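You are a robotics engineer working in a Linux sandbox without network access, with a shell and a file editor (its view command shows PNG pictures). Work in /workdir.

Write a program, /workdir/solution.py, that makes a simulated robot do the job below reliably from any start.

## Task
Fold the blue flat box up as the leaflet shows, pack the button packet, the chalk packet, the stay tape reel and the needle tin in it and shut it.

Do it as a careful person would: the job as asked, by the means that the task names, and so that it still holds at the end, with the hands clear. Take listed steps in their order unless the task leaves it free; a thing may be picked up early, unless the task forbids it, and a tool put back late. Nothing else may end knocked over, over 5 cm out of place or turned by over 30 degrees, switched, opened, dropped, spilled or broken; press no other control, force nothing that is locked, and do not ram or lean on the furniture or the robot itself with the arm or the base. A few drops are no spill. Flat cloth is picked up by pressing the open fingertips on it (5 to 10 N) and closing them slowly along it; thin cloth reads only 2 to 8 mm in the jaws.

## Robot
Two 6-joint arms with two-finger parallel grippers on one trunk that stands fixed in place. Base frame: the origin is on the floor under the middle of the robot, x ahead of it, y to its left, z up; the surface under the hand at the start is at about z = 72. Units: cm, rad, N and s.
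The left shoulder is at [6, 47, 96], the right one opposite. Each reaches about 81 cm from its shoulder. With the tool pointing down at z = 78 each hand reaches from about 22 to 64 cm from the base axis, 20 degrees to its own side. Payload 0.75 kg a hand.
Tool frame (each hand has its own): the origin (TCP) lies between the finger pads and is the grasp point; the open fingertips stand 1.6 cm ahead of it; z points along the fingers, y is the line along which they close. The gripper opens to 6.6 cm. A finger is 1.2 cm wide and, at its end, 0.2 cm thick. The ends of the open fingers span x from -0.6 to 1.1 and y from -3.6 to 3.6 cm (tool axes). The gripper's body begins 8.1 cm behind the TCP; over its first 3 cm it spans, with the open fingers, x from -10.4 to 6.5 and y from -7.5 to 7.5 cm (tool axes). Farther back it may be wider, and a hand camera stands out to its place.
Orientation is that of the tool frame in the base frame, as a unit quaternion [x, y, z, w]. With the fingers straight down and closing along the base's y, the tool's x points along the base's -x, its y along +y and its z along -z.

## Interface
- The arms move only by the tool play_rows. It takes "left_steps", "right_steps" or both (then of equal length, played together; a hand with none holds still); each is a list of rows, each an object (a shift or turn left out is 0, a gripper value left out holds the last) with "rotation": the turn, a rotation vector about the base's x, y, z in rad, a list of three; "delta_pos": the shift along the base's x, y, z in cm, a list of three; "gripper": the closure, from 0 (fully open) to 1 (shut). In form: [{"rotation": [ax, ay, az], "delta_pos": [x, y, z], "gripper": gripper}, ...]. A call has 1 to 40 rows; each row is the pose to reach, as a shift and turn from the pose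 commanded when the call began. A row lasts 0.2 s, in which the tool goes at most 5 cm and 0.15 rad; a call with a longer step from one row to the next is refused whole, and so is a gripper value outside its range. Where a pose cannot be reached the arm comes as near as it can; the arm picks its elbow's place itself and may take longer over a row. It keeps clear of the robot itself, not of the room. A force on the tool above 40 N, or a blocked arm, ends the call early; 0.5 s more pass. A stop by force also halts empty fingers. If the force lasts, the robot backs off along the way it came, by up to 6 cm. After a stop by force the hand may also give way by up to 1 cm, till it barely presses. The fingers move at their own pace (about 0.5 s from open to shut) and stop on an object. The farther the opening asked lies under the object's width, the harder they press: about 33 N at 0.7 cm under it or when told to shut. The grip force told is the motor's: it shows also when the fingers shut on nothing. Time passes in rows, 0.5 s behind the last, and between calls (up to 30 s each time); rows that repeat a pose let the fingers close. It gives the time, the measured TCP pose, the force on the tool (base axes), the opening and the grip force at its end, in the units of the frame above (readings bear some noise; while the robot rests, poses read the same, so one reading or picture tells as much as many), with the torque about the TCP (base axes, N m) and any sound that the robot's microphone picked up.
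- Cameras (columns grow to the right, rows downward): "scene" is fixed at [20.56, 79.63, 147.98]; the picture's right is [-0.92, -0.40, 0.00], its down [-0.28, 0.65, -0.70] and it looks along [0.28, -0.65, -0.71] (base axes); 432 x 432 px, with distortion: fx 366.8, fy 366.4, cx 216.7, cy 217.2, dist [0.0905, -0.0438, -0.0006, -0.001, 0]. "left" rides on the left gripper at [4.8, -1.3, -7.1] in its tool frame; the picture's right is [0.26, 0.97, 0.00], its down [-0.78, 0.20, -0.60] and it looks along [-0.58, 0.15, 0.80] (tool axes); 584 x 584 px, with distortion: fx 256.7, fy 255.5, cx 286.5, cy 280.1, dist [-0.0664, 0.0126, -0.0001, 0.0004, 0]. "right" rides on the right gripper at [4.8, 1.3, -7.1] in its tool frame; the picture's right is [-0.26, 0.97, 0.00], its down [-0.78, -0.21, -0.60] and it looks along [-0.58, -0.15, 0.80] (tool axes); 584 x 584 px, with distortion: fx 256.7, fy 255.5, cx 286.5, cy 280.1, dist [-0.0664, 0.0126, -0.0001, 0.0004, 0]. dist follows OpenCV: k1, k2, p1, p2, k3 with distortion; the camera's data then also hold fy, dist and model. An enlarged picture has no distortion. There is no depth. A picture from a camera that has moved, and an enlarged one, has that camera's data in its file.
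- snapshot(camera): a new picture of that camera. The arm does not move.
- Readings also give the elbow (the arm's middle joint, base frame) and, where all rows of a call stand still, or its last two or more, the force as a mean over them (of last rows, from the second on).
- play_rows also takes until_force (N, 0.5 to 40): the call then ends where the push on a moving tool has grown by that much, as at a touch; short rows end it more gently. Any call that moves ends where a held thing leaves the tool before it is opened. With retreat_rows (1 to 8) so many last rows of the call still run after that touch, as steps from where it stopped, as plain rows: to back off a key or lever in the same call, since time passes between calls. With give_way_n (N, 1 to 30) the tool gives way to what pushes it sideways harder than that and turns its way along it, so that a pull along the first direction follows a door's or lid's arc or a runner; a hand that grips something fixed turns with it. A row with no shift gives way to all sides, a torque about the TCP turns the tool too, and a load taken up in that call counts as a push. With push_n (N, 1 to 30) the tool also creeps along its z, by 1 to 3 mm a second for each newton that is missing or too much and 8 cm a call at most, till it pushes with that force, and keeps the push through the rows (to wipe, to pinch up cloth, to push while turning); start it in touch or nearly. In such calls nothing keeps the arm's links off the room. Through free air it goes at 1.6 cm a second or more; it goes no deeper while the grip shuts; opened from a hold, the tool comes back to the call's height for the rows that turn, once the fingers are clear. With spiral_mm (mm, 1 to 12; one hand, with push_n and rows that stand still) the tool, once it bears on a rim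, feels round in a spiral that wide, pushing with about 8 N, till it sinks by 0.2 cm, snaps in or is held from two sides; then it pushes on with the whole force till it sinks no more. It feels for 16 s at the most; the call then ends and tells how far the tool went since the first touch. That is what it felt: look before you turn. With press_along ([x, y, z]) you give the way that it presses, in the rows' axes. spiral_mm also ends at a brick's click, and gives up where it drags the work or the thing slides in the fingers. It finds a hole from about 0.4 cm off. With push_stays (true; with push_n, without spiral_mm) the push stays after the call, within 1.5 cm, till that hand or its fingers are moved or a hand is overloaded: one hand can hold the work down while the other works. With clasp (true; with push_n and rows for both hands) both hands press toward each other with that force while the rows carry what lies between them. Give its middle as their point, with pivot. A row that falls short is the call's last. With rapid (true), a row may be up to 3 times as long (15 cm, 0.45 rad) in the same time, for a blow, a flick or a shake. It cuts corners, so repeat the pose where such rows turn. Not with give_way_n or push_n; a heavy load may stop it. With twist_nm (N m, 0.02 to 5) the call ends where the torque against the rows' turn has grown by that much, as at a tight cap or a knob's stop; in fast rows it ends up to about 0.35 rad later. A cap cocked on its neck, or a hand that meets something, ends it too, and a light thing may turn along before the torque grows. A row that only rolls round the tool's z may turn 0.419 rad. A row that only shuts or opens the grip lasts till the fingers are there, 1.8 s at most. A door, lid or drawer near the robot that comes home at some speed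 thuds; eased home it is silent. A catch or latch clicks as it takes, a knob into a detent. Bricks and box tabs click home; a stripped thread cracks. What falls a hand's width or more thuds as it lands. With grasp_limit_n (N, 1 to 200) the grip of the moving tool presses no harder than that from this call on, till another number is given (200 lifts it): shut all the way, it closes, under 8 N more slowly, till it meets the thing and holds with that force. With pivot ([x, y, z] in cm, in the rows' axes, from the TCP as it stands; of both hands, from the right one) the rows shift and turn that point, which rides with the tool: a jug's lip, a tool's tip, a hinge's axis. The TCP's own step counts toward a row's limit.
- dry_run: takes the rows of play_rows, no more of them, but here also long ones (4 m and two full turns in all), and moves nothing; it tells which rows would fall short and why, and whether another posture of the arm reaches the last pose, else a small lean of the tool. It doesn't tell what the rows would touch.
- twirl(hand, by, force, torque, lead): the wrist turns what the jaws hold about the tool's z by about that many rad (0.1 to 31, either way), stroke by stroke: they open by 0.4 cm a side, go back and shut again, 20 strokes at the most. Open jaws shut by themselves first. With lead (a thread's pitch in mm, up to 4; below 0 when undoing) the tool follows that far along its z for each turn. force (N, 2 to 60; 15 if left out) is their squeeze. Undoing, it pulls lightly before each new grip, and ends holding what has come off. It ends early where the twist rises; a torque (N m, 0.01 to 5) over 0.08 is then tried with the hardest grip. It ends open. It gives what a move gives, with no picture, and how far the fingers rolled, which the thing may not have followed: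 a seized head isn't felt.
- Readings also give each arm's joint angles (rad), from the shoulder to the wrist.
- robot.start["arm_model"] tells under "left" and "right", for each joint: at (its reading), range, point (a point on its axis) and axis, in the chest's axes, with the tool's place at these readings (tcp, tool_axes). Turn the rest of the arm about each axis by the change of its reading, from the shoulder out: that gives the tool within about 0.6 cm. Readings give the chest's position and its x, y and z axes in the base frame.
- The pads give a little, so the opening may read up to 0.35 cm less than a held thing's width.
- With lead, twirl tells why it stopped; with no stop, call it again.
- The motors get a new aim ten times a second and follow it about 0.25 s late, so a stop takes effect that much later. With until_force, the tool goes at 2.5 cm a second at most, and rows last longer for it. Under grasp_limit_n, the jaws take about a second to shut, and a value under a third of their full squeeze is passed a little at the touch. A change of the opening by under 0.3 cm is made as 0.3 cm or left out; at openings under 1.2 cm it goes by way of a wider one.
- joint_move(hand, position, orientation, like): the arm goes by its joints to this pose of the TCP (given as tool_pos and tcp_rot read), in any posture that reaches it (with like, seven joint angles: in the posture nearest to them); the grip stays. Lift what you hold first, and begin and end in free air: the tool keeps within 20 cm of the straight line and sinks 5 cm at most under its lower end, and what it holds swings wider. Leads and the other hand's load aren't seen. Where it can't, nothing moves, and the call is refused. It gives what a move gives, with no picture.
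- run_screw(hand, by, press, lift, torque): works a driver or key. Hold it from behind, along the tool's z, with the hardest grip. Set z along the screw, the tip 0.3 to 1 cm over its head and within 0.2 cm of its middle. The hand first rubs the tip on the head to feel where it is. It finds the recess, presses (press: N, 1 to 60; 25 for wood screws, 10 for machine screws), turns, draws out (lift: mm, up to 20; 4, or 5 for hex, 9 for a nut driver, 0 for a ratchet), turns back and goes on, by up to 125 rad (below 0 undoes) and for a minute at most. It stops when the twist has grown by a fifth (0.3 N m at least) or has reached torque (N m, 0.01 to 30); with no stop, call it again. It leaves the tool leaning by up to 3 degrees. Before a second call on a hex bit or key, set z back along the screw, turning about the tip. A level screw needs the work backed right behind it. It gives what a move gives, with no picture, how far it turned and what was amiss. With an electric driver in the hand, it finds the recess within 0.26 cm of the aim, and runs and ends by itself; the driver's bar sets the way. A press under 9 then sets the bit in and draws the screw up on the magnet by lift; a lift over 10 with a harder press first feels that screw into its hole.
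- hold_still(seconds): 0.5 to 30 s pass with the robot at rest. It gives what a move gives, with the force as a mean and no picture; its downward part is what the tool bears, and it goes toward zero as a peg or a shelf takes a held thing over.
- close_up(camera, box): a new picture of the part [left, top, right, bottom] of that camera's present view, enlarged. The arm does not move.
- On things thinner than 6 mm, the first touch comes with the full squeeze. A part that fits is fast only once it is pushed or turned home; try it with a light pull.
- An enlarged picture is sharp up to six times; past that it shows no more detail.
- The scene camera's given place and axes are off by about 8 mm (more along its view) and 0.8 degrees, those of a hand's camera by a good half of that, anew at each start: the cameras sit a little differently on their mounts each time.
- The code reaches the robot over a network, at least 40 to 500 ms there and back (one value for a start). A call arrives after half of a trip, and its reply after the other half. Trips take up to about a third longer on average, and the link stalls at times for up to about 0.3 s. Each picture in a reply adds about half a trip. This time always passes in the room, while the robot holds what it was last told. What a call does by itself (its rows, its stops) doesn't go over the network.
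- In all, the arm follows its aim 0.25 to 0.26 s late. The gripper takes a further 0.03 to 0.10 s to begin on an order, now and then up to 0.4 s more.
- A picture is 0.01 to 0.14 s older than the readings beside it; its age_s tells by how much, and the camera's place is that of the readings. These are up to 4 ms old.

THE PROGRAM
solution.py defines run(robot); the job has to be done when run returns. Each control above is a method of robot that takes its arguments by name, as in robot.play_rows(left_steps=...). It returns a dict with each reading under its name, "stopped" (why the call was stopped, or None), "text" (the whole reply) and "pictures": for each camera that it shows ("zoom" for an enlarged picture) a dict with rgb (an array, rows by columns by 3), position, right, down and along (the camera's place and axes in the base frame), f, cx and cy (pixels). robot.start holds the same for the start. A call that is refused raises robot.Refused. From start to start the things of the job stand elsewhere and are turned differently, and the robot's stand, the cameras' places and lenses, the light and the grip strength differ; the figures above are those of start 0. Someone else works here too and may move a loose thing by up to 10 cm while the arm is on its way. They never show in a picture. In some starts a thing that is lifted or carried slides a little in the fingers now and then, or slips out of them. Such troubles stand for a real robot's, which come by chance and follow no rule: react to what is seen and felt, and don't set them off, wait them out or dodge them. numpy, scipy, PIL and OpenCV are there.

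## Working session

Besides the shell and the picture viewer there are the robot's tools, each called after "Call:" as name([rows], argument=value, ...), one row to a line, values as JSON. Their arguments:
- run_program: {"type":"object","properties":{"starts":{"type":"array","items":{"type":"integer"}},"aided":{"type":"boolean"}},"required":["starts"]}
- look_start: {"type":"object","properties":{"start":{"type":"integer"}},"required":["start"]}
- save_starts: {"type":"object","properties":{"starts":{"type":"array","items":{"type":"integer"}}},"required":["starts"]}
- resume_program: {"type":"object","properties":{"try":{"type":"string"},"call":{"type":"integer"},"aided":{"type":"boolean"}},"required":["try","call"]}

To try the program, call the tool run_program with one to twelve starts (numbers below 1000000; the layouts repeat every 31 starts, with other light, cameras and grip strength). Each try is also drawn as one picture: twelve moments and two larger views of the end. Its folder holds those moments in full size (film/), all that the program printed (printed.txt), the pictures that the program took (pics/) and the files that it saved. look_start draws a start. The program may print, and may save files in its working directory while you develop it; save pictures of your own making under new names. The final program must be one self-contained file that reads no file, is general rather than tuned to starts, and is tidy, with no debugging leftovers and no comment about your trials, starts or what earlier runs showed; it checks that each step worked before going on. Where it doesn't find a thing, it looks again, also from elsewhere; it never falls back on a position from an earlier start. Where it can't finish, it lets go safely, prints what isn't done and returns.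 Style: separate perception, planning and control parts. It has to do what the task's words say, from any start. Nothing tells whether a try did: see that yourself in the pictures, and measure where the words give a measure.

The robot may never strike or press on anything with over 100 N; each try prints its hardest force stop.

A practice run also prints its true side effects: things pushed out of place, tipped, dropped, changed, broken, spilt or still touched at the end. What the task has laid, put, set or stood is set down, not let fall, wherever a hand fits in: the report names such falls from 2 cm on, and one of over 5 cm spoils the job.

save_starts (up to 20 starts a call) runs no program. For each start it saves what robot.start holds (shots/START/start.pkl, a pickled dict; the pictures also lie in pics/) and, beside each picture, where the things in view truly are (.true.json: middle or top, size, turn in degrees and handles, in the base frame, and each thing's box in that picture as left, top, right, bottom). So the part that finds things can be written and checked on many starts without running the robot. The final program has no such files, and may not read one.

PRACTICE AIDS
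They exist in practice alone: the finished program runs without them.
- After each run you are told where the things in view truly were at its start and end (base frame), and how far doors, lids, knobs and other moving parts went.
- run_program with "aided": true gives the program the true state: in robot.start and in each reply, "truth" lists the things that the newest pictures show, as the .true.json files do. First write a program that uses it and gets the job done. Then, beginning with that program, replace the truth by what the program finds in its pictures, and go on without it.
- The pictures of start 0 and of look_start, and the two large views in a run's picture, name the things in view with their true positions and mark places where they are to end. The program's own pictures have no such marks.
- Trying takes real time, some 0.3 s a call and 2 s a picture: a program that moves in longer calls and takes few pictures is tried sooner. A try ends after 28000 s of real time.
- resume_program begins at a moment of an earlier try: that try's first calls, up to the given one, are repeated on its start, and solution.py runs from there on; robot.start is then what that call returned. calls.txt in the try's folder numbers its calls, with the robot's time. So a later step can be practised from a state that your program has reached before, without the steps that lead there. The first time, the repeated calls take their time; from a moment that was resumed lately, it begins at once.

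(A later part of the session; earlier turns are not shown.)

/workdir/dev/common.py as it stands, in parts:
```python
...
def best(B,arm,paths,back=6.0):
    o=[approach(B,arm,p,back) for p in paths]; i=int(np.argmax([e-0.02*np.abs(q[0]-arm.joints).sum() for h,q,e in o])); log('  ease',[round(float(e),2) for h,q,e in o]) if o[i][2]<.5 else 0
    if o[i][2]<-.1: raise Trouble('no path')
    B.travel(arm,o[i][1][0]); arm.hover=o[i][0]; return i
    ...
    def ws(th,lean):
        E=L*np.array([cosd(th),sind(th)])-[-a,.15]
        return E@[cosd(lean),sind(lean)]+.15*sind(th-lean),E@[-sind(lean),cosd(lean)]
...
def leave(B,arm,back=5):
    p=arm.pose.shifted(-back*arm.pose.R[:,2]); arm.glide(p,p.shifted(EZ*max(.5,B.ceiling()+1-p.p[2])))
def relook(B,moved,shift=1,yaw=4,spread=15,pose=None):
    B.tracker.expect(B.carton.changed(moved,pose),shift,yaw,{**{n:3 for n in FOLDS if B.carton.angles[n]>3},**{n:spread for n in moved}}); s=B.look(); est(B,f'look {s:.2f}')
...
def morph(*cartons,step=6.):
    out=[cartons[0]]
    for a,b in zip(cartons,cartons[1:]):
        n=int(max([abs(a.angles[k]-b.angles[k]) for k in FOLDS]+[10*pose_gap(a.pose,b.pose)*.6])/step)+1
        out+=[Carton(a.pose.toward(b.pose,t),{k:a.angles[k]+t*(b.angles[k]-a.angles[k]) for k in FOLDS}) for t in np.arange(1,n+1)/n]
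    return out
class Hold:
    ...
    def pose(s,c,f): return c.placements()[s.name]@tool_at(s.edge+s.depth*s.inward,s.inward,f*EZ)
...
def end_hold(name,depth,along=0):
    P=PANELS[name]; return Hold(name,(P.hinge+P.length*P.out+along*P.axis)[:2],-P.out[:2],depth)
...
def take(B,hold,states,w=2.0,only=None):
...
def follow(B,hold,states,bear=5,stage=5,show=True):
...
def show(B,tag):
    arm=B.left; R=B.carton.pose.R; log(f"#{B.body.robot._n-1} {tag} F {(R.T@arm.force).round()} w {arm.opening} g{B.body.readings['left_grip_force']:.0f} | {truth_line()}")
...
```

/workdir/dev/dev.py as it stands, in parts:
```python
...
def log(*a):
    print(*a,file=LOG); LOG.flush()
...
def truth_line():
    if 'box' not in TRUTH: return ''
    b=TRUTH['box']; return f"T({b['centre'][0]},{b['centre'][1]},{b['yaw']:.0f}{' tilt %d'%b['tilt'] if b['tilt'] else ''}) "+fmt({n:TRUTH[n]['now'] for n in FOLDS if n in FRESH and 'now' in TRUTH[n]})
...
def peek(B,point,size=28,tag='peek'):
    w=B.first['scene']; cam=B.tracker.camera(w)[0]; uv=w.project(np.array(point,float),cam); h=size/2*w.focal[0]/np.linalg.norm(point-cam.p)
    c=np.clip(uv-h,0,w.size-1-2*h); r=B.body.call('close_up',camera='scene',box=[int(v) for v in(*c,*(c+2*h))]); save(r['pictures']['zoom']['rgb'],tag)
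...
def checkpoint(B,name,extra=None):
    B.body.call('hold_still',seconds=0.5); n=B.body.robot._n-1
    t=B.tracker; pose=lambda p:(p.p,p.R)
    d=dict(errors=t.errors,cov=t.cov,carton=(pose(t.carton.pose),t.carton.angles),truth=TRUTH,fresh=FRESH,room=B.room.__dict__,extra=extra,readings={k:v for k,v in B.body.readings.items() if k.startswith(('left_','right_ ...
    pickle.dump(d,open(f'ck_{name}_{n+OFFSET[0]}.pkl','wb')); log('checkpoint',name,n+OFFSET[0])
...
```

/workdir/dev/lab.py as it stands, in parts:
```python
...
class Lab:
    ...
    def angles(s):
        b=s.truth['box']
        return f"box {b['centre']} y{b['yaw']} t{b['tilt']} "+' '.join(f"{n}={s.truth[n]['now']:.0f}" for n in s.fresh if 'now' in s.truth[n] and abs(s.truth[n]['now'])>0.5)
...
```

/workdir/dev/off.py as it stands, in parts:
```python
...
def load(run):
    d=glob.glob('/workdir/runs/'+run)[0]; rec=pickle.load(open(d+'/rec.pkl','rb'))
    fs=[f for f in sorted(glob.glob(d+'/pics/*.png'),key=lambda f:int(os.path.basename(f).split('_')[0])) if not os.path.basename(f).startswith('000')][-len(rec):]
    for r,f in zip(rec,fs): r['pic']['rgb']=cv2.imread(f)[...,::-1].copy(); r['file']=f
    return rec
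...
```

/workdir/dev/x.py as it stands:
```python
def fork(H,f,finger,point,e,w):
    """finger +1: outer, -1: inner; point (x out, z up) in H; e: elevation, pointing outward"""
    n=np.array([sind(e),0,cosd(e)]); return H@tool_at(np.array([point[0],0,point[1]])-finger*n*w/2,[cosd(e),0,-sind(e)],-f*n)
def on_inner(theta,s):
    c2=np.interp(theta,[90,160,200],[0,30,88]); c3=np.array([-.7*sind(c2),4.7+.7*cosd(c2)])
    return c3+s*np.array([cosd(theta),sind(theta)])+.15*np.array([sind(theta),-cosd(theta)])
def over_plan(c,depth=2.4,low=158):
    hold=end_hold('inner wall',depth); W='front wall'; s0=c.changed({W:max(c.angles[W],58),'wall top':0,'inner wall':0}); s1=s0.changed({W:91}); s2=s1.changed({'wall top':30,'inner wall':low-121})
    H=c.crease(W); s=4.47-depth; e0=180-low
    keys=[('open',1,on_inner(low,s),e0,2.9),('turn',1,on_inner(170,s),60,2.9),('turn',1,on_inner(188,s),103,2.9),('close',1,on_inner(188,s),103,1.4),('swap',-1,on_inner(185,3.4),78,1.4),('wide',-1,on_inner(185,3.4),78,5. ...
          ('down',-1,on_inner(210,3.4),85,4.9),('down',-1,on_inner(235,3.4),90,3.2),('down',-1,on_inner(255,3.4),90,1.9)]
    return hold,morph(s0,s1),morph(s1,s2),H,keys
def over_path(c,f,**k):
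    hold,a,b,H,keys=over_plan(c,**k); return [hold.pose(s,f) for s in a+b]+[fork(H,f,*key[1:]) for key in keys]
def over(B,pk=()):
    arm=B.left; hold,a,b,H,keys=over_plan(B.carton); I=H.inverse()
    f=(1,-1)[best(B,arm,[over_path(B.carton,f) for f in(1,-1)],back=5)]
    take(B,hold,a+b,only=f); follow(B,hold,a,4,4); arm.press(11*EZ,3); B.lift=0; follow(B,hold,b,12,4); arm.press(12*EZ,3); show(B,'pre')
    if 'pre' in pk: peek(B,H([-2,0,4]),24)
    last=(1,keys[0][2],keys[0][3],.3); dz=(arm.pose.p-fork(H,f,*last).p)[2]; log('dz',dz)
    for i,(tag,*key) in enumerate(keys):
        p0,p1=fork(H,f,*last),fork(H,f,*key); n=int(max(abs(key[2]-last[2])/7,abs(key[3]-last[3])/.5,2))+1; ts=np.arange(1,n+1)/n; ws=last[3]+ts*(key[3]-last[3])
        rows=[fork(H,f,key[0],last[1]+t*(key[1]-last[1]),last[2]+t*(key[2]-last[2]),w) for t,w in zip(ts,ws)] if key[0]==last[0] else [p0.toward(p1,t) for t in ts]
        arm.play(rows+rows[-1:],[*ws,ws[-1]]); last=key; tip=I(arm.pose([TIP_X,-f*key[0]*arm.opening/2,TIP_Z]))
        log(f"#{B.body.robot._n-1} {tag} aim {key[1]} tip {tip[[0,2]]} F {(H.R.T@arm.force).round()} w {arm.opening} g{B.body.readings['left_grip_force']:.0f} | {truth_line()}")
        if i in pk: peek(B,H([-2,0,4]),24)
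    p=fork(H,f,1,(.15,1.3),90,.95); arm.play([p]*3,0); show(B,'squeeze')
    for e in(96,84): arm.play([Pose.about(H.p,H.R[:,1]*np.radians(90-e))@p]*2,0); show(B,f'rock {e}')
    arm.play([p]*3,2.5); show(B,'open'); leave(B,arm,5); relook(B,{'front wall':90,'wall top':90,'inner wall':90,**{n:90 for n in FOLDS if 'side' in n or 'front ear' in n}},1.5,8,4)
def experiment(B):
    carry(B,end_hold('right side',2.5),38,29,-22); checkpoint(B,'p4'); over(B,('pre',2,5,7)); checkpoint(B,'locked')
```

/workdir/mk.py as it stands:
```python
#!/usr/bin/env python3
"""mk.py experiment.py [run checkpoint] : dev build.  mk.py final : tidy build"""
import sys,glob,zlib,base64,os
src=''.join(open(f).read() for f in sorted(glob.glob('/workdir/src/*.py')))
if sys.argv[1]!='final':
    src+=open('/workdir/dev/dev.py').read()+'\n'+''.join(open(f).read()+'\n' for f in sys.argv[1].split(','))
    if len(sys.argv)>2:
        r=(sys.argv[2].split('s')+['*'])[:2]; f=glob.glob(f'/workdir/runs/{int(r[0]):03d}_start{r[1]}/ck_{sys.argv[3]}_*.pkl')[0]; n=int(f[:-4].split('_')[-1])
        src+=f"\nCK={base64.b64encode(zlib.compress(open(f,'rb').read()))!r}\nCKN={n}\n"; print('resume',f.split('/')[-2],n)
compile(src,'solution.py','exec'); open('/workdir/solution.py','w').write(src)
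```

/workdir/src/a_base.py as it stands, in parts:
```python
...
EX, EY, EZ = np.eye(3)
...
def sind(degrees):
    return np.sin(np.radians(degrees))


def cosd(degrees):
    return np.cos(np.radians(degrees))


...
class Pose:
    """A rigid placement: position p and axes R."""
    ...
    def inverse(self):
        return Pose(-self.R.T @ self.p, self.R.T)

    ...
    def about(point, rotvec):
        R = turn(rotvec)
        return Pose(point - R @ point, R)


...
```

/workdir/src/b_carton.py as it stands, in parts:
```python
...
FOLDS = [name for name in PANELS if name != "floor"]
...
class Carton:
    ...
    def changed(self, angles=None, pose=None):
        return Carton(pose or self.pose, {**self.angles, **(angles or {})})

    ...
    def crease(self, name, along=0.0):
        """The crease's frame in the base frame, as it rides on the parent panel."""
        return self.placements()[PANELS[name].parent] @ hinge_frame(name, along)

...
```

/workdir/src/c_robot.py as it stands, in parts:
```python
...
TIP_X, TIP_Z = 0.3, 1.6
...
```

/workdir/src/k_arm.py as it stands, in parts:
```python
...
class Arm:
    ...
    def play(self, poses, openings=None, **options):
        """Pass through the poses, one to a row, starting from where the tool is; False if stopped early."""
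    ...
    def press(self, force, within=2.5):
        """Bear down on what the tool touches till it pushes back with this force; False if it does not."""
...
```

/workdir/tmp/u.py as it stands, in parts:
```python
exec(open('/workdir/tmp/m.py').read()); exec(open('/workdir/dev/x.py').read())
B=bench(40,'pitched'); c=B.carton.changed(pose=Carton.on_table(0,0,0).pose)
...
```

```bash
cd /workdir && ./sheet.py v_ -s 500 -c 2
```

```text
  ease [0.42, 0.42]
TAKE RS f1 w 0.2 F [ 6. -5.  8.]
#11 look 0.79 E(37.3,29.2,-24.1) FW=50 LS=67 LFE=77 LBE=77 RS=67 RFE=77 RBE=76 | T(37.0,29.3,-24) FW=48 LS=66 LFE=76 LBE=76 RS=66 RFE=77 RBE=76
checkpoint p4 287
TAKE IW f1 w 0.2 F [-0.  2.  1.]
#19  aim FW=74 lift 0.1 F [ 5. -3. -2.] M [ 0.12  0.05 -0.02] w 0.2 | T(37.5,29.2,-25 tilt 1) FW=65 WT=4 IW=4 LS=66 LFE=78 LBE=76 RS=66 RFE=77 RBE=75
#20  aim FW=91 lift -0.1 F [ 4. -1. -1.] M [ 0.11  0.17 -0.02] w 0.2 | T(37.8,30.0,-25) FW=78 WT=6 IW=6 LS=66 LFE=84 LBE=76 RS=66 RFE=84 RBE=75
#25  aim WT=17 IW=21 lift 0.0 F [-1.  1.  7.] M [ 0.14 -0.07  0.01] w 0.2 | T(37.7,29.9,-25) FW=83 WT=18 IW=27 LS=66 LFE=88 LBE=76 RS=66 RFE=88 RBE=75
#26  aim WT=30 IW=37 lift -0.2 F [-1.  1. 12.] M [0.09 0.04 0.02] w 0.2 | T(37.7,29.9,-25) FW=84 WT=19 IW=54 LS=68 LFE=99 LBE=76 RS=68 RFE=99 RBE=75
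#26 pre F [-1.  1. 12.] w 0.2 g23 | T(37.7,29.9,-25) FW=84 WT=19 IW=54 LS=68 LFE=99 LBE=76 RS=68 RFE=99 RBE=75
dz 0.136714951891463
#28 open aim [-2.2   6.23] tip [-1.9   6.05] F [ 2. -3.  8.] w 2.98 g3 | T(37.7,30.0,-25) FW=92 WT=14 IW=45 LS=70 LFE=102 LBE=76 RS=69 RFE=102 RBE=75
#29 turn aim [-2.5   5.71] tip [-1.95  5.59] F [3. 2. 9.] w 3.04 g4 | T(37.8,30.0,-25) FW=97 WT=12 IW=27 LS=69 LFE=112 LBE=76 RS=70 RFE=112 RBE=75
#30 turn aim [-2.73  4.79] tip [-3.83  4.32] F [-1. -5.  2.] w 2.88 g0 | T(40.6,35.9,-27) FW=53 WT=7 IW=25 LS=69 LFE=77 LBE=76 RS=69 RFE=78 RBE=75
#32 close aim [-2.73  4.79] tip [-2.9   4.77] F [-2. -3.  1.] w 1.36 g0 | T(40.6,35.9,-27) FW=49 WT=7 IW=24 LS=69 LFE=77 LBE=76 RS=69 RFE=78 RBE=75
#33 swap aim [-4.04  4.84] tip [-3.43  4.53] F [ 1.  4. -2.] w 1.4 g2 | T(40.3,35.4,-26) FW=46 WT=7 IW=28 LS=69 LFE=77 LBE=76 RS=69 RFE=78 RBE=75
#34 wide aim [-4.04  4.84] tip [-4.51  4.63] F [-0.  2. -3.] w 5.8 g0 | T(40.3,35.4,-26) FW=46 WT=7 IW=25 LS=69 LFE=77 LBE=76 RS=69 RFE=78 RBE=75
#36 down aim [-3.72  3.15] tip [-3.8   3.73] F [-2. -4.  2.] w 4.88 g0 | T(40.3,35.4,-26) FW=46 WT=7 IW=25 LS=69 LFE=77 LBE=76 RS=69 RFE=78 RBE=75
#37 down aim [-2.77  2.03] tip [-2.65  2.03] F [-1. -6.  4.] w 3.22 g0 | T(40.1,35.0,-26) FW=24 WT=7 IW=25 LS=69 LFE=77 LBE=76 RS=69 RFE=78 RBE=75
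#39 down aim [-1.72  1.48] tip [-1.89  1.56] F [-2. -4.  6.] w 1.96 g2 | T(39.9,34.9,-25) FW=17 WT=13 IW=39 LS=69 LFE=77 LBE=76 RS=69 RFE=78 RBE=75
#40 squeeze F [-4.  3.  5.] w 0.22 g23 | T(39.5,34.3,-24 tilt 1) FW=12 WT=19 IW=58 LS=69 LFE=77 LBE=76 RS=69 RFE=77 RBE=75
#41 rock 96 F [ 1. -0.  5.] w 0.2 g23 | T(39.5,33.4,-25 tilt 1) FW=10 WT=20 IW=64 LS=69 LFE=77 LBE=76 RS=69 RFE=77 RBE=75
#42 rock 84 F [-4.  0.  4.] w 0.2 g23 | T(39.0,34.5,-24) FW=9 WT=15 IW=60 LS=69 LFE=77 LBE=76 RS=69 RFE=77 RBE=75
#43 open F [ 3. -1.  1.] w 2.32 g2 | T(39.4,34.7,-24) FW=8 WT=11 IW=44 LS=69 LFE=77 LBE=76 RS=69 RFE=77 RBE=75
#46 look 0.32 E(35.2,29.3,-24.4) FW=76 WT=90 IW=90 LS=90 LFE=90 LBE=77 RS=90 RFE=90 RBE=76 | T(39.3,34.6,-24) FW=26 WT=7 IW=31 LS=69 LFE=77 LBE=76 RS=69 RFE=77 RBE=75
checkpoint locked 322
end #47 clock 463.0 real 106

/workdir/runs/041_start19 4
```

View /workdir/tmp/s.png

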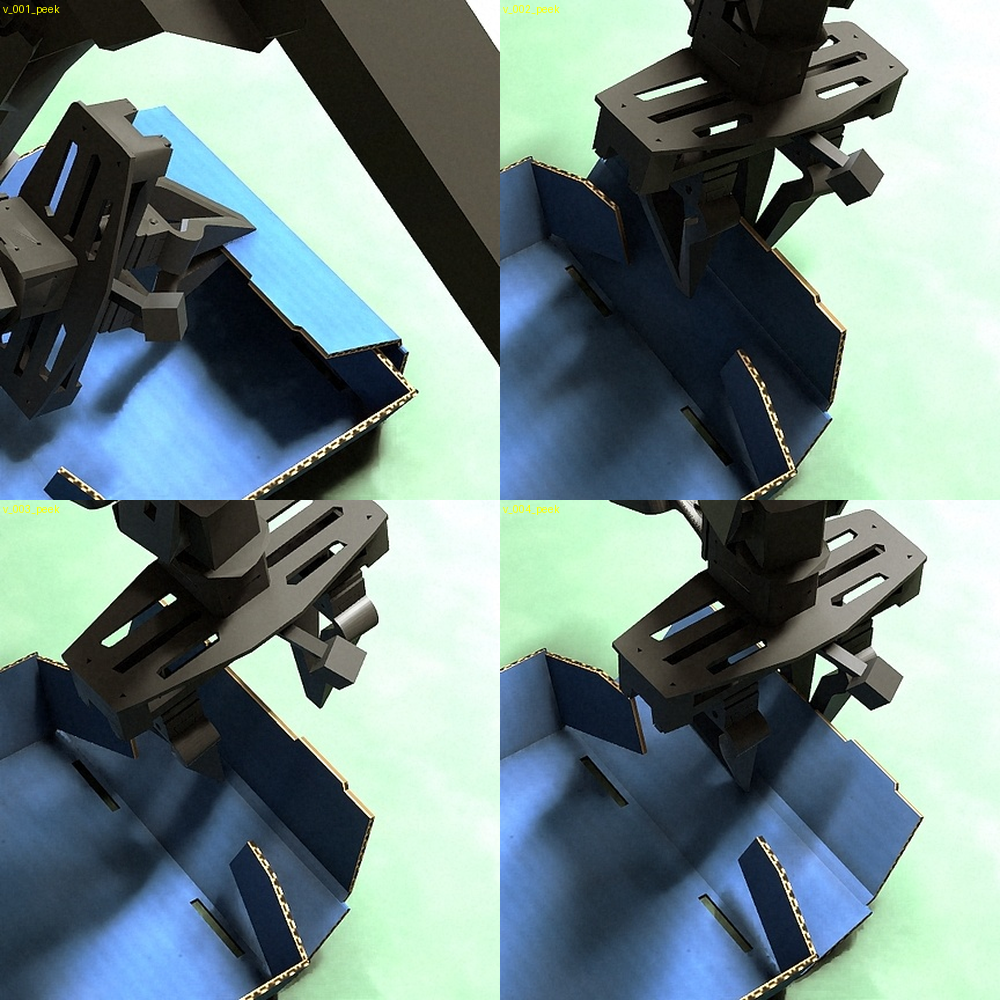

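```bash
cd /workdir && python3 - <<'E'
s=open('dev/x.py').read()
i=s.index('def on_inner'); s=s[:i]+'''def on_inner(theta,s):
    c2=np.interp(theta,[90,160,200,240],[0,20,45,88]); c3=np.array([-.7*sind(c2),4.7+.7*cosd(c2)])
    return c3+s*np.array([cosd(theta),sind(theta)])+.15*np.array([sind(theta),-cosd(theta)])
def over_plan(c,depth=1.6,low=163):
    hold=end_hold('inner wall',depth); W='front wall'; s0=c.changed({W:max(c.angles[W],55),'wall top':2,'inner wall':2}); s1=s0.changed({W:89,'wall top':7,'inner wall':7}); s2=s1.changed({'wall top':20,'inner wall':low-109})
    H=c.crease(W); s=4.47-depth; e0=180-low
    keys=[('open',1,on_inner(181,s),e0+3,1.6),('turn',1,on_inner(185,s),45,2.2),('turn',1,on_inner(187,s),70,2.3),('turn',1,on_inner(190,s),97,2.3),('close',1,on_inner(190,s),97,0),('swap',-1,on_inner(190,s+.2),72,0),('wide',-1,on_inner(190,s+.2),72,2.6),('wide',-1,on_inner(192,s+.2),76,5.4),
          ('down',-1,on_inner(213,s+.2),85,4.4),('down',-1,on_inner(235,s+.2),90,2.9),('down',-1,on_inner(255,s+.2),90,1.8)]
    return hold,morph(s0,s1),morph(s1,s2),H,keys
def over_path(c,f,**k):
    hold,a,b,H,keys=over_plan(c,**k); return [hold.pose(s,f) for s in a+b]+[fork(H,f,*key[1:]) for key in keys]
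def over(B,pk=()):
    arm=B.left; hold,a,b,H,keys=over_plan(B.carton); I=H.inverse()
    f=(1,-1)[best(B,arm,[over_path(B.carton,f) for f in(1,-1)],back=5)]
    take(B,hold,a+b,only=f); B.lift=0; follow(B,hold,a,None,8); arm.press(9*EZ,3); follow(B,hold,b,None,4); arm.press(14*EZ,3); show(B,'pre')
    if 'pre' in pk: peek(B,H([-6,0,4]),34)
    last=(1,on_inner(163,4.47-hold.depth),17,.3); log('d',H.R.T@(arm.pose.p-fork(H,f,*last).p))
    for i,(tag,*key) in enumerate(keys):
        n=int(max(abs(key[2]-last[2])/6,abs(key[3]-last[3])/.4,2))+1; ts=np.arange(1,n+1)/n; ws=last[3]+ts*(key[3]-last[3])
        rows=[fork(H,f,key[0],last[1]+t*(key[1]-last[1]),last[2]+t*(key[2]-last[2]),w) for t,w in zip(ts,ws)]
        arm.play(rows+rows[-1:]*2,[last[3]*(i>0),*ws,ws[-1]]); last=key; tip=I(arm.pose([TIP_X,-f*key[0]*arm.opening/2,TIP_Z]))
        log(f"#{B.body.robot._n-1} {tag} aim {key[1]} tip {tip[[0,2]]} F {(H.R.T@arm.force).round()} w {arm.opening} g{B.body.readings['left_grip_force']:.0f} | {truth_line()}")
        if i in pk: peek(B,H([-2,0,4]),24)
    p=fork(H,f,1,(.15,1.6),90,.95); arm.play([p]*3,0); show(B,'squeeze')
    for e in(96,84): arm.play([Pose.about(H.p,H.R[:,1]*np.radians(90-e))@p]*2,0); show(B,f'rock {e}')
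    arm.play([p]*3,2.5); show(B,'open'); leave(B,arm,5); relook(B,{'front wall':90,'wall top':90,'inner wall':90,**{n:90 for n in FOLDS if 'side' in n or 'front ear' in n}},1.5,8,4)
def experiment(B):
    over(B,('pre',3,7,9)); checkpoint(B,'locked')
'''
open('dev/x.py','w').write(s)
E
./mk.py dev/common.py,dev/x.py 41 p4
```

```text
resume 041_start19 287
```

Call:
resume_program(try="041_start19", call=287, aided=true)

```text
start 19: the program ran to its end; ended at 467 s after 37 calls; force stops 9, the hardest at 58 N; side effects: none; picture: runs/042_start19/film.png
truly, at the start (base frame, cm): blue flat box middle [36.4, 19.9, 72.1], turned -59.0 degrees; button packet middle [41.5, -10.7, 73.6], turned -169.0 degrees; blue flat box inside top [36.5, 20.0, 72.3], turned -59.0 degrees; chalk packet middle [34.7, -20.9, 73.6], turned -169.0 degrees; stay tape reel middle [33.0, -12.4, 73.6], turned -169.0 degrees; needle tin middle [43.2, -19.2, 73.6], turned -169.0 degrees; blue flat box right side middle [42.2, 10.0, 72.1], turned to 0.0 degrees (shut 90.0, open 0.0); blue flat box front wall middle [28.0, 14.9, 72.1], turned to -0.0 degrees (shut 90.0, open 0.0); blue flat box back wall middle [44.8, 24.9, 72.1], turned to -0.0 degrees (shut 90.0, open 0.0); blue flat box right back ear middle [50.6, 15.0, 72.1], turned to 0.0 degrees (shut 90.0, open 0.0); blue flat box right front ear middle [33.6, 4.9, 72.1], turned to -0.0 degrees (shut 90.0, open 0.0); blue flat box wall top middle [25.6, 13.5, 72.1], turned to -0.0 degrees (shut 90.0, open 0.0); blue flat box left side middle [30.5, 29.8, 72.1], turned to 0.0 degrees (shut 90.0, open 0.0); blue flat box inner wall middle [23.4, 12.2, 72.1], turned to 0.0 degrees (shut 90.0, open 0.0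); blue flat box left back ear middle [38.9, 34.7, 72.1], turned to 0.0 degrees (shut 90.0, open 0.0); blue flat box left front ear middle [21.9, 24.7, 72.1], turned to -0.0 degrees (shut 90.0, open 0.0)
truly, at the end (base frame, cm): blue flat box middle [39.3, 30.0, 72.1], turned -26.0 degrees; button packet middle [41.5, -10.7, 73.6], turned -169.0 degrees; blue flat box inside top [39.4, 30.2, 72.3], turned -26.0 degrees; chalk packet middle [34.7, -20.9, 73.6], turned -169.0 degrees; stay tape reel middle [33.0, -12.4, 73.6], turned -169.0 degrees; needle tin middle [43.2, -19.2, 73.6], turned -169.0 degrees; blue flat box inner wall middle [35.1, 21.5, 78.9], turned to 38.9 degrees (shut 90.0, open 0.0); blue flat box left side middle [30.4, 34.4, 74.4], turned to 70.2 degrees (shut 90.0, open 0.0); blue flat box left front ear middle [29.4, 26.3, 75.3], turned to 77.4 degrees (shut 90.0, open 0.0); blue flat box left back ear middle [35.9, 40.2, 75.2], turned to 75.9 degrees (shut 90.0, open 0.0); blue flat box wall top middle [34.8, 20.9, 76.4], turned to 13.6 degrees (shut 90.0, open 0.0); blue flat box front wall middle [35.5, 22.2, 74.1], turned to 56.4 degrees (shut 90.0, open 0.0); blue flat box right front ear middle [42.4, 19.9, 75.3], turned to 77.8 degrees (shut 90.0, open 0.0); blue flat box back wall middle [43.6, 38.8, 72.1], turned to 0.0 degrees (shut 90.0, open 0.0); blue flat box right back ear middle [49.4, 33.7, 75.2], turned to 75.0 degrees (shut 90.0, open 0.0); blue flat box right side middle [48.2, 25.6, 74.4], turned to 71.5 degrees (shut 90.0, open 0.0)
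truly, parts that move: blue flat box right side turns from 90 (shut) to 0 (open) degrees: 0 at the start, 0 to 80.9 on the way, 71.5 at the end; blue flat box front wall turns from 90 (shut) to 0 (open) degrees: -0 at the start, -0 to 98.1 on the way, 56.4 at the end; blue flat box back wall turns from 90 (shut) to 0 (open) degrees: -0 at the start, -0.1 to 0.1 on the way, 0 at the end; blue flat box right back ear turns from 90 (shut) to 0 (open) degrees: 0 at the start, 0 to 75.5 on the way, 75 at the end; blue flat box right front ear turns from 90 (shut) to 0 (open) degrees: -0 at the start, -0 to 124.3 on the way, 77.8 at the end; blue flat box wall top turns from 90 (shut) to 0 (open) degrees: -0 at the start, -0 to 29 on the way, 13.6 at the end; blue flat box left side turns from 90 (shut) to 0 (open) degrees: 0 at the start, 0 to 81.3 on the way, 70.2 at the end; blue flat box inner wall turns from 90 (shut) to 0 (open) degrees: 0 at the start, 0 to 72.6 on the way, 38.9 at the end
```

```bash
cd /workdir && ./sheet.py v_ -s 500 -c 2
```

```text
TAKE IW f1 w 0.2 F [-2.  5.  1.]
#7  aim FW=89 WT=7 IW=7 lift 0.0 F [ 5. -1. -1.] M [ 0.12 -0.   -0.03] w 0.2 | T(37.3,28.8,-24) FW=84 WT=9 IW=9 LS=66 LFE=87 LBE=76 RS=66 RFE=87 RBE=75
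#11  aim WT=14 IW=30 lift 0.0 F [-2. -0.  5.] M [ 0.21 -0.13  0.06] w 0.2 | T(37.0,28.7,-25) FW=97 WT=17 IW=18 LS=66 LFE=107 LBE=76 RS=66 RFE=107 RBE=75
#12  aim WT=20 IW=54 lift 0.0 F [-4. -1.  6.] M [0.16 0.01 0.06] w 0.2 | T(36.9,28.4,-25) FW=98 WT=20 IW=44 LS=70 LFE=117 LBE=76 RS=70 RFE=117 RBE=75
#14 pre F [ 2.  1. 13.] w 0.2 g23 | T(36.9,28.4,-25) FW=98 WT=20 IW=46 LS=70 LFE=118 LBE=76 RS=70 RFE=118 RBE=75
d [ 0.2  -0.12 -0.09]
#16 open aim [-3.25  5.39] tip [-2.88  5.97] F [ 0. -2. 20.] w 1.98 g9 | T(36.8,28.5,-26) FW=98 WT=21 IW=49 LS=72 LFE=121 LBE=76 RS=72 RFE=121 RBE=75
#17 turn aim [-3.28  5.17] tip [-2.95  5.71] F [-3. -8. 31.] w 2.58 g11 | T(36.8,28.5,-26) FW=98 WT=25 IW=51 LS=74 LFE=124 LBE=76 RS=74 RFE=124 RBE=75
   ! 18 play_rows stopped in row 3 (left hand): the force on the tool passed its limit at 47 N (the readings are from after the stop); the commanded pose is now the measured one []
#18 turn aim [-3.29  5.06] tip [-2.29  6.31] F [ 2. -3.  5.] w 3.72 g1 | T(36.7,28.3,-26) FW=96 WT=21 IW=45 LS=73 LFE=112 LBE=76 RS=74 RFE=115 RBE=75
#19 turn aim [-3.29  4.9 ] tip [-2.81  5.84] F [ 3. -8. 23.] w 2.36 g1 | T(37.1,28.4,-25) FW=96 WT=25 IW=51 LS=75 LFE=117 LBE=76 RS=75 RFE=119 RBE=75
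#21 close aim [-3.29  4.9 ] tip [-3.61  5.67] F [ 1. -6. 29.] w 0.0 g18 | T(37.7,29.0,-25) FW=96 WT=29 IW=51 LS=77 LFE=119 LBE=76 RS=76 RFE=121 RBE=75
   ! 22 play_rows stopped in row 2 (left hand): the force on the tool passed its limit at 51 N (the readings are from after the stop); the commanded pose is now the measured one []
#22 swap aim [-3.49  4.86] tip [-3.65  5.76] F [-0. -3.  5.] w 0.02 g1 | T(37.8,29.2,-25) FW=95 WT=28 IW=52 LS=77 LFE=117 LBE=76 RS=77 RFE=116 RBE=75
#23 wide aim [-3.49  4.86] tip [-3.7   5.65] F [-1. -3. 15.] w 2.48 g0 | T(37.8,29.2,-25) FW=95 WT=28 IW=55 LS=78 LFE=118 LBE=76 RS=78 RFE=116 RBE=75
#24 wide aim [-3.48  4.74] tip [-3.67  5.46] F [-3. -0. 21.] w 5.34 g0 | T(37.8,29.2,-25) FW=94 WT=28 IW=59 LS=80 LFE=118 LBE=76 RS=80 RFE=117 RBE=75
   ! 26 play_rows stopped in row 4 (left hand): the force on the tool passed its limit at 45 N (the readings are from after the stop); the commanded pose is now the measured one []
#26 down aim [-3.26  3.51] tip [-3.53  5.46] F [-0.  2.  5.] w 4.76 g0 | T(37.9,29.1,-25) FW=93 WT=28 IW=61 LS=80 LFE=117 LBE=76 RS=80 RFE=112 RBE=75
   ! 27 play_rows stopped in row 4 (left hand): the force on the tool passed its limit at 43 N (the readings are from after the stop); the commanded pose is now the measured one []
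#27 down aim [-2.58  2.36] tip [-3.32  5.41] F [ 0. -2.  4.] w 3.76 g0 | T(38.0,29.0,-25) FW=93 WT=26 IW=65 LS=80 LFE=115 LBE=76 RS=80 RFE=105 RBE=75
   ! 29 play_rows stopped in row 3 (left hand): the force on the tool passed its limit at 48 N (the readings are from after the stop); the commanded pose is now the measured one []
#29 down aim [-1.64  1.8 ] tip [-3.32  5.46] F [ 2. -1.  4.] w 3.48 g0 | T(38.0,28.9,-25) FW=93 WT=27 IW=62 LS=80 LFE=113 LBE=76 RS=80 RFE=108 RBE=75
   ! 30 play_rows stopped in row 3 (left hand): the force on the tool passed its limit at 58 N (the readings are from after the stop); the commanded pose is now the measured one []
#30 squeeze F [ 5. -2.  2.] w 0.02 g1 | T(38.0,27.2,-25) FW=93 WT=26 IW=65 LS=80 LFE=108 LBE=76 RS=81 RFE=106 RBE=75
   ! 31 play_rows stopped in row 2 (left hand): the force on the tool passed its limit at 50 N (the readings are from after the stop); the commanded pose is now the measured one []
#31 rock 96 F [-1. -0.  4.] w 0.0 g0 | T(38.0,27.2,-25) FW=92 WT=23 IW=69 LS=80 LFE=106 LBE=76 RS=80 RFE=102 RBE=75
   ! 32 play_rows stopped in row 3 (left hand): the force on the tool passed its limit at 49 N (the readings are from after the stop); the commanded pose is now the measured one []
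#32 rock 84 F [1. 0. 4.] w 0.0 g0 | T(38.1,27.2,-25) FW=92 WT=23 IW=71 LS=81 LFE=105 LBE=76 RS=80 RFE=102 RBE=75
   ! 33 play_rows stopped in row 3 (left hand): the force on the tool passed its limit at 48 N (the readings are from after the stop); the commanded pose is now the measured one []
#33 open F [-2.  1.  4.] w 2.5 g0 | T(37.9,25.9,-25) FW=92 WT=23 IW=73 LS=81 LFE=105 LBE=76 RS=81 RFE=102 RBE=75
#36 look 0.35 E(39.5,29.9,-26.0) FW=88 WT=90 IW=90 LS=90 LFE=90 LBE=77 RS=90 RFE=90 RBE=76 | T(39.3,30.0,-26) FW=56 WT=14 IW=39 LS=70 LFE=77 LBE=76 RS=72 RFE=78 RBE=75
checkpoint locked 324
end #37 clock 466.6 real 93

/workdir/runs/042_start19 4
```

```bash
cd /workdir
ls runs; for r in 008 009 010; do echo == $r; cut -c1-230 runs/$r*/log.txt 2>/dev/null | tail -32; done
```

```text
002_start0
003_start0
004_start0
005_start12
006_start1
007_start1
008_start1
009_start1
010_start1
011_start1
012_start17
012_start2
012_start9
013_start19
014_start19
015_start19
016_start19
017_start19
018_start19
019_start19
020_start19
021_start19
022_start19
023_start19
024_start19
025_start17
025_start2
025_start7
026_start7
027_start7
028_start7
029_start7
030_start7
031_start7
032_start19
033_start19
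034_start19
035_start19
036_start19
037_start19
038_start19
039_start19
040_start19
041_start19
042_start19
== 008
   ! ['stopped in row 8 (right hand): the force on the tool changed by as much as was asked; the commanded pose now l']
#6  r at [7.11 1.01 1.63] lag [0. 0. 0.] F [-3.  2.  1.] w 6.59 | box [29.1, 11.8, 72.1] y-90.0 t0 
#7  r at [7.03 0.94 1.58] lag [ 0.58 -0.23  0.05] F [ 5. -3. 12.] w 6.55 | box [29.4, 12.3, 72.1] y-90.0 t0 
   ! ['stopped in row 6 (left hand): the force on the tool changed by as much as was asked; the commanded pose now li']
#8  l at [-13.77   0.72   0.08] lag [0. 0. 0.] F [ 1. -1.  0.] w 6.55 | box [29.4, 12.4, 72.1] y-90.0 t0 
#9  l at [-13.77   0.71   0.09] lag [0.   0.01 0.09] F [ 1.  2. -1.] w 6.59 | box [29.4, 12.4, 72.1] y-90.0 t0 
#11  l at [-13.74   0.63   0.07] lag [0.27 0.08 0.11] F [-3. -3. -0.] w 6.59 | box [29.4, 12.4, 72.1] y-90.0 t0 
#12  l at [-13.71   0.63   0.09] lag [0.54 0.06 0.1 ] F [-5. -3.  1.] w 6.59 | box [29.4, 12.4, 72.1] y-90.0 t0 
#13  l at [-13.68   0.65   0.1 ] lag [0.81 0.03 0.1 ] F [-8. -3.  4.] w 6.59 | box [29.4, 12.4, 72.1] y-90.0 t0 
#14  l at [-13.67   0.65   0.09] lag [ 1.09 -0.    0.12] F [-13.  -6.   9.] w 6.59 | box [29.4, 12.4, 72.1] y-90.0 t0 
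#15  l at [-13.65   0.67   0.08] lag [ 1.36 -0.04  0.14] F [-13.  -6.   9.] w 6.59 | box [29.4, 12.4, 72.1] y-90.0 t0 
#16  l at [-13.63   0.67   0.07] lag [ 1.64 -0.07  0.15] F [-16.  -7.  12.] w 6.59 | box [29.4, 12.4, 72.1] y-90.0 t0 
#17  r at [7.05 1.02 1.58] lag [ 0.66 -0.31  0.05] F [ 6. -3. 13.] w 6.55 | box [29.4, 12.4, 72.1] y-90.0 t0 
#18  l at [-13.63   0.56   0.08] lag [ 1.63 -0.06  0.45] F [-14.  -4.   3.] w 6.59 | box [29.5, 12.4, 72.1] y-90.0 t0 
#19  l at [-13.69   0.78   0.11] lag [1.59 0.03 0.74] F [-11.  -2.  -2.] w 6.59 | box [29.4, 12.3, 72.1] y-89.0 t0 
#20  l at [-13.64   0.61   0.25] lag [1.63 0.19 1.01] F [-8.  1. -5.] w 6.59 | box [29.4, 12.3, 72.1] y-89.0 t0 left side=2
#21  l at [-13.69   0.76   0.63] lag [1.79 0.25 1.15] F [-9. -1. -6.] w 6.59 | box [29.4, 12.2, 72.2] y-88.0 t0 left side=6
#22  l at [-13.6    0.79   1.02] lag [1.99 0.29 1.27] F [-10.  -1.  -6.] w 6.59 | box [29.3, 12.2, 72.2] y-88.0 t0 left side=9
#23  l at [-13.54   0.62   1.31] lag [2.31 0.32 1.5 ] F [-13.  -1.  -6.] w 6.59 | box [29.4, 12.2, 72.3] y-88.0 t1 left side=12 right side=1
#24  l at [-13.48   0.65   1.83] lag [2.35 0.18 1.48] F [-13.  -0.  -6.] w 6.59 | box [29.7, 11.8, 72.4] y-87.0 t1 left side=14 right side=1
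#25  l at [-11.44   0.76   2.93] lag [0.59 0.29 0.7 ] F [-1. -0. -3.] w 6.59 | box [29.8, 11.3, 72.1] y-86.0 t0 right side=1 left side=5
#26  l at [-10.48   0.86   3.35] lag [0.63 0.12 0.67] F [-1. -0. -3.] w 6.59 | box [29.8, 11.3, 72.1] y-86.0 t0 right side=1 left side=5
#27  l at [-8.63  0.92  3.96] lag [ 0.41 -0.03  0.02] F [-3. -2.  1.] w 6.59 | box [29.8, 11.4, 72.1] y-86.0 t0 right side=1 left side=5
#30  l at [-11.06   1.11   8.63] lag [-0.17  0.01  0.36] F [ 3.  2. -2.] w 6.59 | box [29.8, 11.4, 72.1] y-86.0 t0 right side=1 left side=5
#31  l at [-11.06   1.11   8.63] lag [-0.17  0.01  0.36] F [ 3.  2. -2.] w 6.59 | box [29.8, 11.4, 72.1] y-86.0 t0 right side=1 left side=5
== 009
   ! ['stopped in row 5 (right hand): the force on the tool changed by as much as was asked; the commanded pose now l']
#6  r at [2.74 0.1  2.23] lag [0. 0. 0.] F [ 1. -0. -1.] w 6.59 | box [29.1, 14.3, 72.2] y-87.0 t0 left side=5 right side=1
#7  r at [2.75 0.09 1.58] lag [ 0.57 -0.32  0.65] F [ 6. -4. 11.] w 6.55 | box [29.4, 14.9, 72.1] y-87.0 t0 left side=5 right side=1
   ! ['stopped in row 3 (left hand): the force on the tool changed by as much as was asked; the commanded pose now li']
#8  l at [-11.47   0.03   0.74] lag [0. 0. 0.] F [ 1. -0. -2.] w 6.59 | box [29.4, 14.9, 72.1] y-87.0 t0 left side=2 right side=1
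#9  l at [-11.44  -0.02   0.98] lag [-0.03 -0.06  0.06] F [-0.  2. -4.] w 6.59 | box [29.5, 14.9, 72.1] y-87.0 t0 left side=4 right side=1
#10  l at [-10.84  -0.31   0.93] lag [0.16 0.21 0.15] F [-1. -1. -3.] w 6.59 | box [29.5, 14.9, 72.1] y-87.0 t0 left side=4 right side=1
#11  l at [-10.06  -0.49   0.95] lag [0.17 0.38 0.16] F [-1. -2. -4.] w 6.59 | box [29.5, 14.9, 72.1] y-87.0 t0 left side=4 right side=1
#12  l at [-9.22 -0.5   0.97] lag [0.23 0.38 0.17] F [-2. -1. -4.] w 6.59 | box [29.5, 15.0, 72.1] y-87.0 t0 left side=4 right side=1
#14 a20 l at [-12.    -0.26   1.07] lag [-0.17  0.1   0.22] F [ 2.  1. -4.] w 6.59 | box [29.5, 15.0, 72.1] y-87.0 t0 left side=4 right side=1
#15 a40 l at [-11.59   0.02   2.12] lag [ 0.01 -0.15  0.15] F [-0.  1. -5.] w 6.59 | box [29.5, 15.0, 72.1] y-87.0 t0 left side=4 right side=1
#16 a0 l at [-14.3    0.05   0.84] lag [-0.26 -0.16 -0.29] F [0. 0. 2.] w 6.59 | box [29.5, 15.0, 72.1] y-87.0 t0 left side=4 right side=1
#17 a30 l at [-11.9   -0.31   1.67] lag [-0.01  0.15  0.13] F [-0.  0. -4.] w 6.59 | box [29.5, 15.0, 72.1] y-87.0 t0 left side=4 right side=1
#18 a60 l at [-10.77  -0.18   2.87] lag [0.06 0.04 0.14] F [-0.  2. -4.] w 6.59 | box [29.5, 15.0, 72.1] y-87.0 t0 left side=4 right side=1
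#19 a25 l at [-12.84   0.14   2.3 ] lag [-0.29 -0.25 -0.25] F [1. 0. 1.] w 6.59 | box [29.5, 15.0, 72.1] y-87.0 t0 left side=4 right side=1
#20 a60 l at [-10.93  -0.41   2.84] lag [0.21 0.24 0.18] F [-2. -2. -4.] w 6.59 | box [29.5, 15.0, 72.1] y-87.0 t0 left side=4 right side=1
#21 a90 l at [-9.23 -0.55  3.23] lag [0.26 0.38 0.23] F [-1. -2. -3.] w 6.59 | box [29.5, 15.1, 72.1] y-87.0 t0 left side=4 right side=1
#22 a50 l at [-11.04   0.07   3.18] lag [-0.16 -0.19 -0.35] F [1. 2. 2.] w 6.59 | box [29.5, 15.1, 72.1] y-87.0 t0 left side=4 right side=1
#23 a90 l at [-9.21 -0.57  3.36] lag [0.24 0.4  0.1 ] F [-1. -1. -4.] w 6.59 | box [29.5, 15.1, 72.1] y-87.0 t0 left side=4 right side=1
#24 a110 l at [-7.99 -0.17  3.53] lag [ 0.17  0.05 -0.28] F [-2. -2.  3.] w 6.59 | box [29.5, 15.1, 72.1] y-87.0 t0 left side=4 right side=1
#25 a70 l at [-10.02  -0.28   3.35] lag [-0.15  0.12  0.1 ] F [ 1.  3. -3.] w 6.59 | box [29.5, 15.1, 72.1] y-87.0 t0 left side=4 right side=1
#26 a110 l at [-7.96 -0.18  3.53] lag [ 0.13 -0.04 -0.28] F [-2. -1.  1.] w 6.59 | box [29.6, 15.1, 72.1] y-87.0 t0 left side=4 right side=1
#27 a130 l at [-6.92 -0.18  3.07] lag [ 0.21 -0.06 -0.24] F [-2. -1.  3.] w 6.59 | box [29.6, 15.1, 72.1] y-87.0 t0 left side=4 right side=1
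#28 a90 l at [-8.81 -0.31  3.52] lag [-0.17  0.07  0.13] F [ 1.  1. -3.] w 6.59 | box [29.6, 15.1, 72.1] y-87.0 t0 left side=4 right side=1
#29 a70 l at [-10.01  -0.17   3.55] lag [-0.15 -0.07 -0.11] F [ 2.  1. -1.] w 6.59 | box [29.6, 15.1, 72.1] y-87.0 t0 left side=4 right side=1
#32  l at [-10.02  -0.24   3.54] lag [-0.04 -0.01 -0.1 ] F [ 1. -0.  0.] w 6.59 | box [29.6, 15.2, 72.1] y-87.0 t0 left side=4 right side=1
== 010
#1  r at [6.76 0.01 3.81] lag [0. 0. 0.] F [-5.  3. -3.] w 6.59 | box [29.5, 11.2, 72.2] y-86.0 t0 right side=1 left side=5
#6  r at [-2.23  0.2   1.52] lag [0. 0. 0.] F [-0. -0.  1.] w 6.59 | box [29.7, 11.7, 72.1] y-86.0 t0 left side=5 right side=1
#7  r at [-2.36  0.17  1.45] lag [ 0.61 -0.3   0.07] F [ 5. -3. 11.] w 6.55 | box [30.0, 12.2, 72.1] y-86.0 t0 left side=5 right side=1
#11  l at [-14.73  -0.11   0.32] lag [0. 0. 0.] F [-1. -0.  4.] w 6.55 | box [30.0, 12.3, 72.1] y-86.0 t0 left side=5 right side=1
#12  l at [-14.72  -0.11   0.34] lag [-0.01  0.01  0.28] F [ 0.  1. -3.] w 6.59 | box [30.0, 12.3, 72.1] y-86.0 t0 left side=5 right side=1
#13  l at [-14.01  -0.38   0.42] lag [0.15 0.17 0.23] F [-1. -1. -3.] w 6.59 | box [30.1, 12.4, 72.1] y-86.0 t0 left side=5 right side=1
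#14  l at [-13.3   -0.27   0.42] lag [0.23 0.07 0.26] F [-3. -1. -3.] w 6.59 | box [30.1, 12.4, 72.1] y-86.0 t0 left side=6 right side=1
#15  l at [-12.58  -0.28   0.41] lag [0.3  0.07 0.31] F [-2. -1. -3.] w 6.59 | box [30.1, 12.4, 72.1] y-86.0 t0 left side=11 right side=1
#17 a20 l at [-12.4   -0.24   0.73] lag [0.29 0.1  0.56] F [-3. -0. -5.] w 6.59 | box [30.1, 12.4, 72.1] y-86.0 t0 left side=15 right side=1
#18 a40 l at [-12.02  -0.13   1.52] lag [ 0.47 -0.02  0.76] F [-4.  1. -8.] w 6.59 | box [30.1, 12.4, 72.1] y-86.0 t0 left side=26 right side=1
#19 a0 l at [-14.13   0.21   0.71] lag [-0.34 -0.38 -0.16] F [1. 1. 2.] w 6.59 | box [30.2, 12.4, 72.1] y-86.0 t0 left side=10 right side=1
#20 a30 l at [-12.41  -0.29   1.24] lag [0.53 0.04 0.57] F [-5.  0. -5.] w 6.59 | box [30.2, 12.4, 72.1] y-86.0 t0 left side=21 right side=1
#21 a60 l at [-11.5   -0.33   2.26] lag [0.81 0.06 0.77] F [-6. -1. -8.] w 6.59 | box [30.2, 12.4, 72.1] y-86.0 t0 left side=38 right side=1
#22 a25 l at [-12.82  -0.14   2.17] lag [-0.25 -0.15 -0.12] F [2. 1. 1.] w 6.59 | box [30.3, 12.4, 72.1] y-86.0 t0 left side=29 right side=1
#23 a60 l at [-11.54  -0.45   2.38] lag [0.85 0.08 0.65] F [-7. -1. -5.] w 6.59 | box [30.3, 12.4, 72.1] y-86.0 t0 left side=39 right side=1
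#24 a90 l at [-10.49  -0.53   2.66] lag [0.97 0.1  0.81] F [-9. -2. -4.] w 6.59 | box [30.7, 12.0, 72.1] y-84.0 t0 left side=58 right side=1
#25 a50 l at [-11.45  -0.27   2.77] lag [-0.25  0.01  0.06] F [ 0.  0. -1.] w 6.59 | box [30.7, 12.0, 72.1] y-84.0 t0 left side=47 right side=1
#26 a90 l at [-10.43  -0.3    2.67] lag [ 0.93 -0.12  0.8 ] F [-8. -2. -5.] w 6.59 | box [30.7, 12.0, 72.1] y-84.0 t0 left side=60 right side=1
#27 a110 l at [-9.01 -0.27  2.88] lag [ 0.65 -0.14  0.38] F [-8. -2.  1.] w 6.59 | box [30.7, 12.0, 72.1] y-84.0 t0 left side=92 right side=1
#28 a70 l at [-10.57  -0.29   3.  ] lag [-0.1  -0.04  0.45] F [ 2.  2. -5.] w 6.59 | box [30.7, 12.0, 72.1] y-84.0 t0 left side=62 right side=1
#29 a110 l at [-9.47 -0.28  3.14] lag [ 0.4  -0.17  0.11] F [-6. -3.  4.] w 6.59 | box [31.0, 11.3, 72.1] y-83.0 t0 left side=81 right side=1
#30 a130 l at [-9.38 -0.09  2.7 ] lag [ 0.39 -0.29  0.13] F [-7. -1.  4.] w 6.59 | box [31.3, 10.3, 72.1] y-81.0 t0 left side=81 right side=1
#31 a90 l at [-11.1   -0.24   3.16] lag [-0.14  0.06  0.5 ] F [ 1.  2. -6.] w 6.59 | box [31.3, 10.3, 72.1] y-81.0 t0 left side=55 right side=1
#32 a70 l at [-12.19  -0.06   3.17] lag [-0.23 -0.04  0.28] F [ 1.  2. -3.] w 6.59 | box [31.3, 10.3, 72.1] y-81.0 t0 left side=45 right side=1
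#35  l at [-12.29  -0.08   3.26] lag [-0.13 -0.01  0.18] F [ 1. -0. -2.] w 6.59 | box [31.3, 10.3, 72.1] y-81.0 t0 left side=45 right side=1
```

```bash
cd /workdir && grep "^#" runs/011*/log.txt | cut -c1-220 | sed 's/box \[[^]]*\]//' | tail -26; head -c 900 shots/0/pics/000_scene.true.json; echo; python3 - <<'E'
import json
T=json.load(open('/workdir/shots/0/pics/000_scene.true.json'))
T=T if isinstance(T,list) else T.get('things',T)
for t in T:
    if 'side' in t['name'] or 'ear' in t['name']: print(t); break
E
```

```text
#1 free l at [-14.26  -0.09   3.15] lag [ 0.   -0.01  0.12] F [ 0.  3. -4.] w 6.59 |  y-81.0 t0 left side=45 right side=1
#7  r at [-0.07  0.72  1.61] lag [ 1.56 -1.24  0.04] F [ 1. -2. 20.] w 6.59 |  y-81.0 t0 left side=45 right side=1
#8 a90 l at [-9.91 -0.14  3.58] lag [0.7  0.11 0.58] F [-4. -2. -2.] w 6.59 |  y-81.0 t0 left side=75 right side=1
#9 a120 l at [-7.75  0.16  3.5 ] lag [ 0.58 -0.17  0.12] F [-6. -2.  4.] w 6.59 |  y-81.0 t0 left side=112 right side=1
#10 a25 l at [-12.59   0.13   2.1 ] lag [-0.18 -0.09 -0.26] F [1. 1. 2.] w 6.59 |  y-81.0 t0 left side=57 right side=1
#11 a135 l at [-6.81  0.15  2.89] lag [ 0.47 -0.18  0.09] F [-5. -1.  6.] w 6.59 |  y-81.0 t0 left side=133 right side=1
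#12 a25 l at [-12.51   0.06   2.05] lag [-0.26 -0.04 -0.21] F [1. 0. 2.] w 6.59 |  y-81.0 t0 left side=68 right side=1
#13 a150 l at [-6.47  0.18  2.43] lag [ 0.8  -0.2  -0.28] F [-14.  -4.  19.] w 6.47 |  y-81.0 t0 left side=143 left front ear=-17 left back ear=-17 right side=1
#14 a35 l at [-12.24   0.17   2.63] lag [-0.18 -0.15 -0.18] F [2. 0. 2.] w 6.59 |  y-81.0 t0 left side=76 left front ear=-8 left back ear=-8 right side=1
#15 a165 l at [-6.05  0.28  2.04] lag [ 0.52 -0.35 -0.86] F [-17.  -7.  26.] w 6.44 |  y-81.0 t0 left side=153 left front ear=-48 left back ear=-48 right side=1
#16 a180 l at [-5.87  0.18  1.78] lag [0. 0. 0.] F [-4. -1.  6.] w 6.51 |  y-81.0 t0 left side=159 left front ear=-76 left back ear=-76 right side=1
#18 a40 l at [-12.88  -0.2    2.85] lag [-0.2  -0.07 -0.13] F [2. 0. 1.] w 6.59 |  y-81.0 t0 left side=90 left front ear=-39 left back ear=-39 right side=1
#19  l at [-13.01  -0.34   2.71] lag [-0.07  0.05  0.01] F [ 0. -0.  1.] w 6.59 |  y-81.0 t0 left side=90 left front ear=-39 left back ear=-39 right side=1
#20 a120 l at [-8.96 -0.37  3.6 ] lag [ 0.4  -0.03  0.02] F [-3. -1.  3.] w 6.59 |  y-81.0 t0 left side=91 left front ear=-39 left back ear=-39 right side=1
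#21  l at [-8.91 -0.16  3.57] lag [ 0.25 -0.08  0.05] F [-1. -1.  1.] w 6.59 |  y-80.0 t0 left side=91 left front ear=-39 left back ear=-39 right side=1
#22 a40 l at [-13.56  -0.1    2.95] lag [-0.15 -0.04 -0.23] F [1. 1. 2.] w 6.59 |  y-80.0 t0 left side=90 left front ear=-39 left back ear=-39 right side=1
{"time_s": 0.0, "things": [{"name": "blue flat box", "centre": [44.5, 19.8, 72.1], "size": [18.3, 14.8, 0.3], "yaw": 26.0, "tilt": 0, "foot_top_z": [72.0, 72.3], "box": [189, 223, 261, 266]}, {"name": "button packet", "centre": [59.9, -22.7, 73.6], "size": [5.2, 3.8, 1.7], "yaw": 144.0, "tilt": 0, "foot_top_z": [72.8, 74.5], "box": [225, 137, 241, 152]}, {"name": "blue flat box inside", "top": [44.5, 19.9, 72.3], "size": [15.6, 11.1], "yaw": 26.0}, {"name": "chalk packet", "centre": [47.9, -24.5, 73.6], "size": [4.8, 4.2, 1.7], "yaw": 144.0, "tilt": 0, "foot_top_z": [72.8, 74.5], "box": [258, 143, 272, 157]}, {"name": "stay tape reel", "centre": [53.0, -17.6, 73.6], "size": [4.4, 4.4, 1.7], "yaw": 144.0, "tilt": 0, "foot_top_z": [72.8, 74.5], "box": [239, 151, 253, 163]}, {"name": "needle tin", "centre": [54.8, -29.6, 73.6], "size": [4.1, 4.1, 1.7], "yaw": 144.0, "tilt": 0, "foot_top_z":
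{'name': 'blue flat box inside', 'top': [44.5, 19.9, 72.3], 'size': [15.6, 11.1], 'yaw': 26.0}
```

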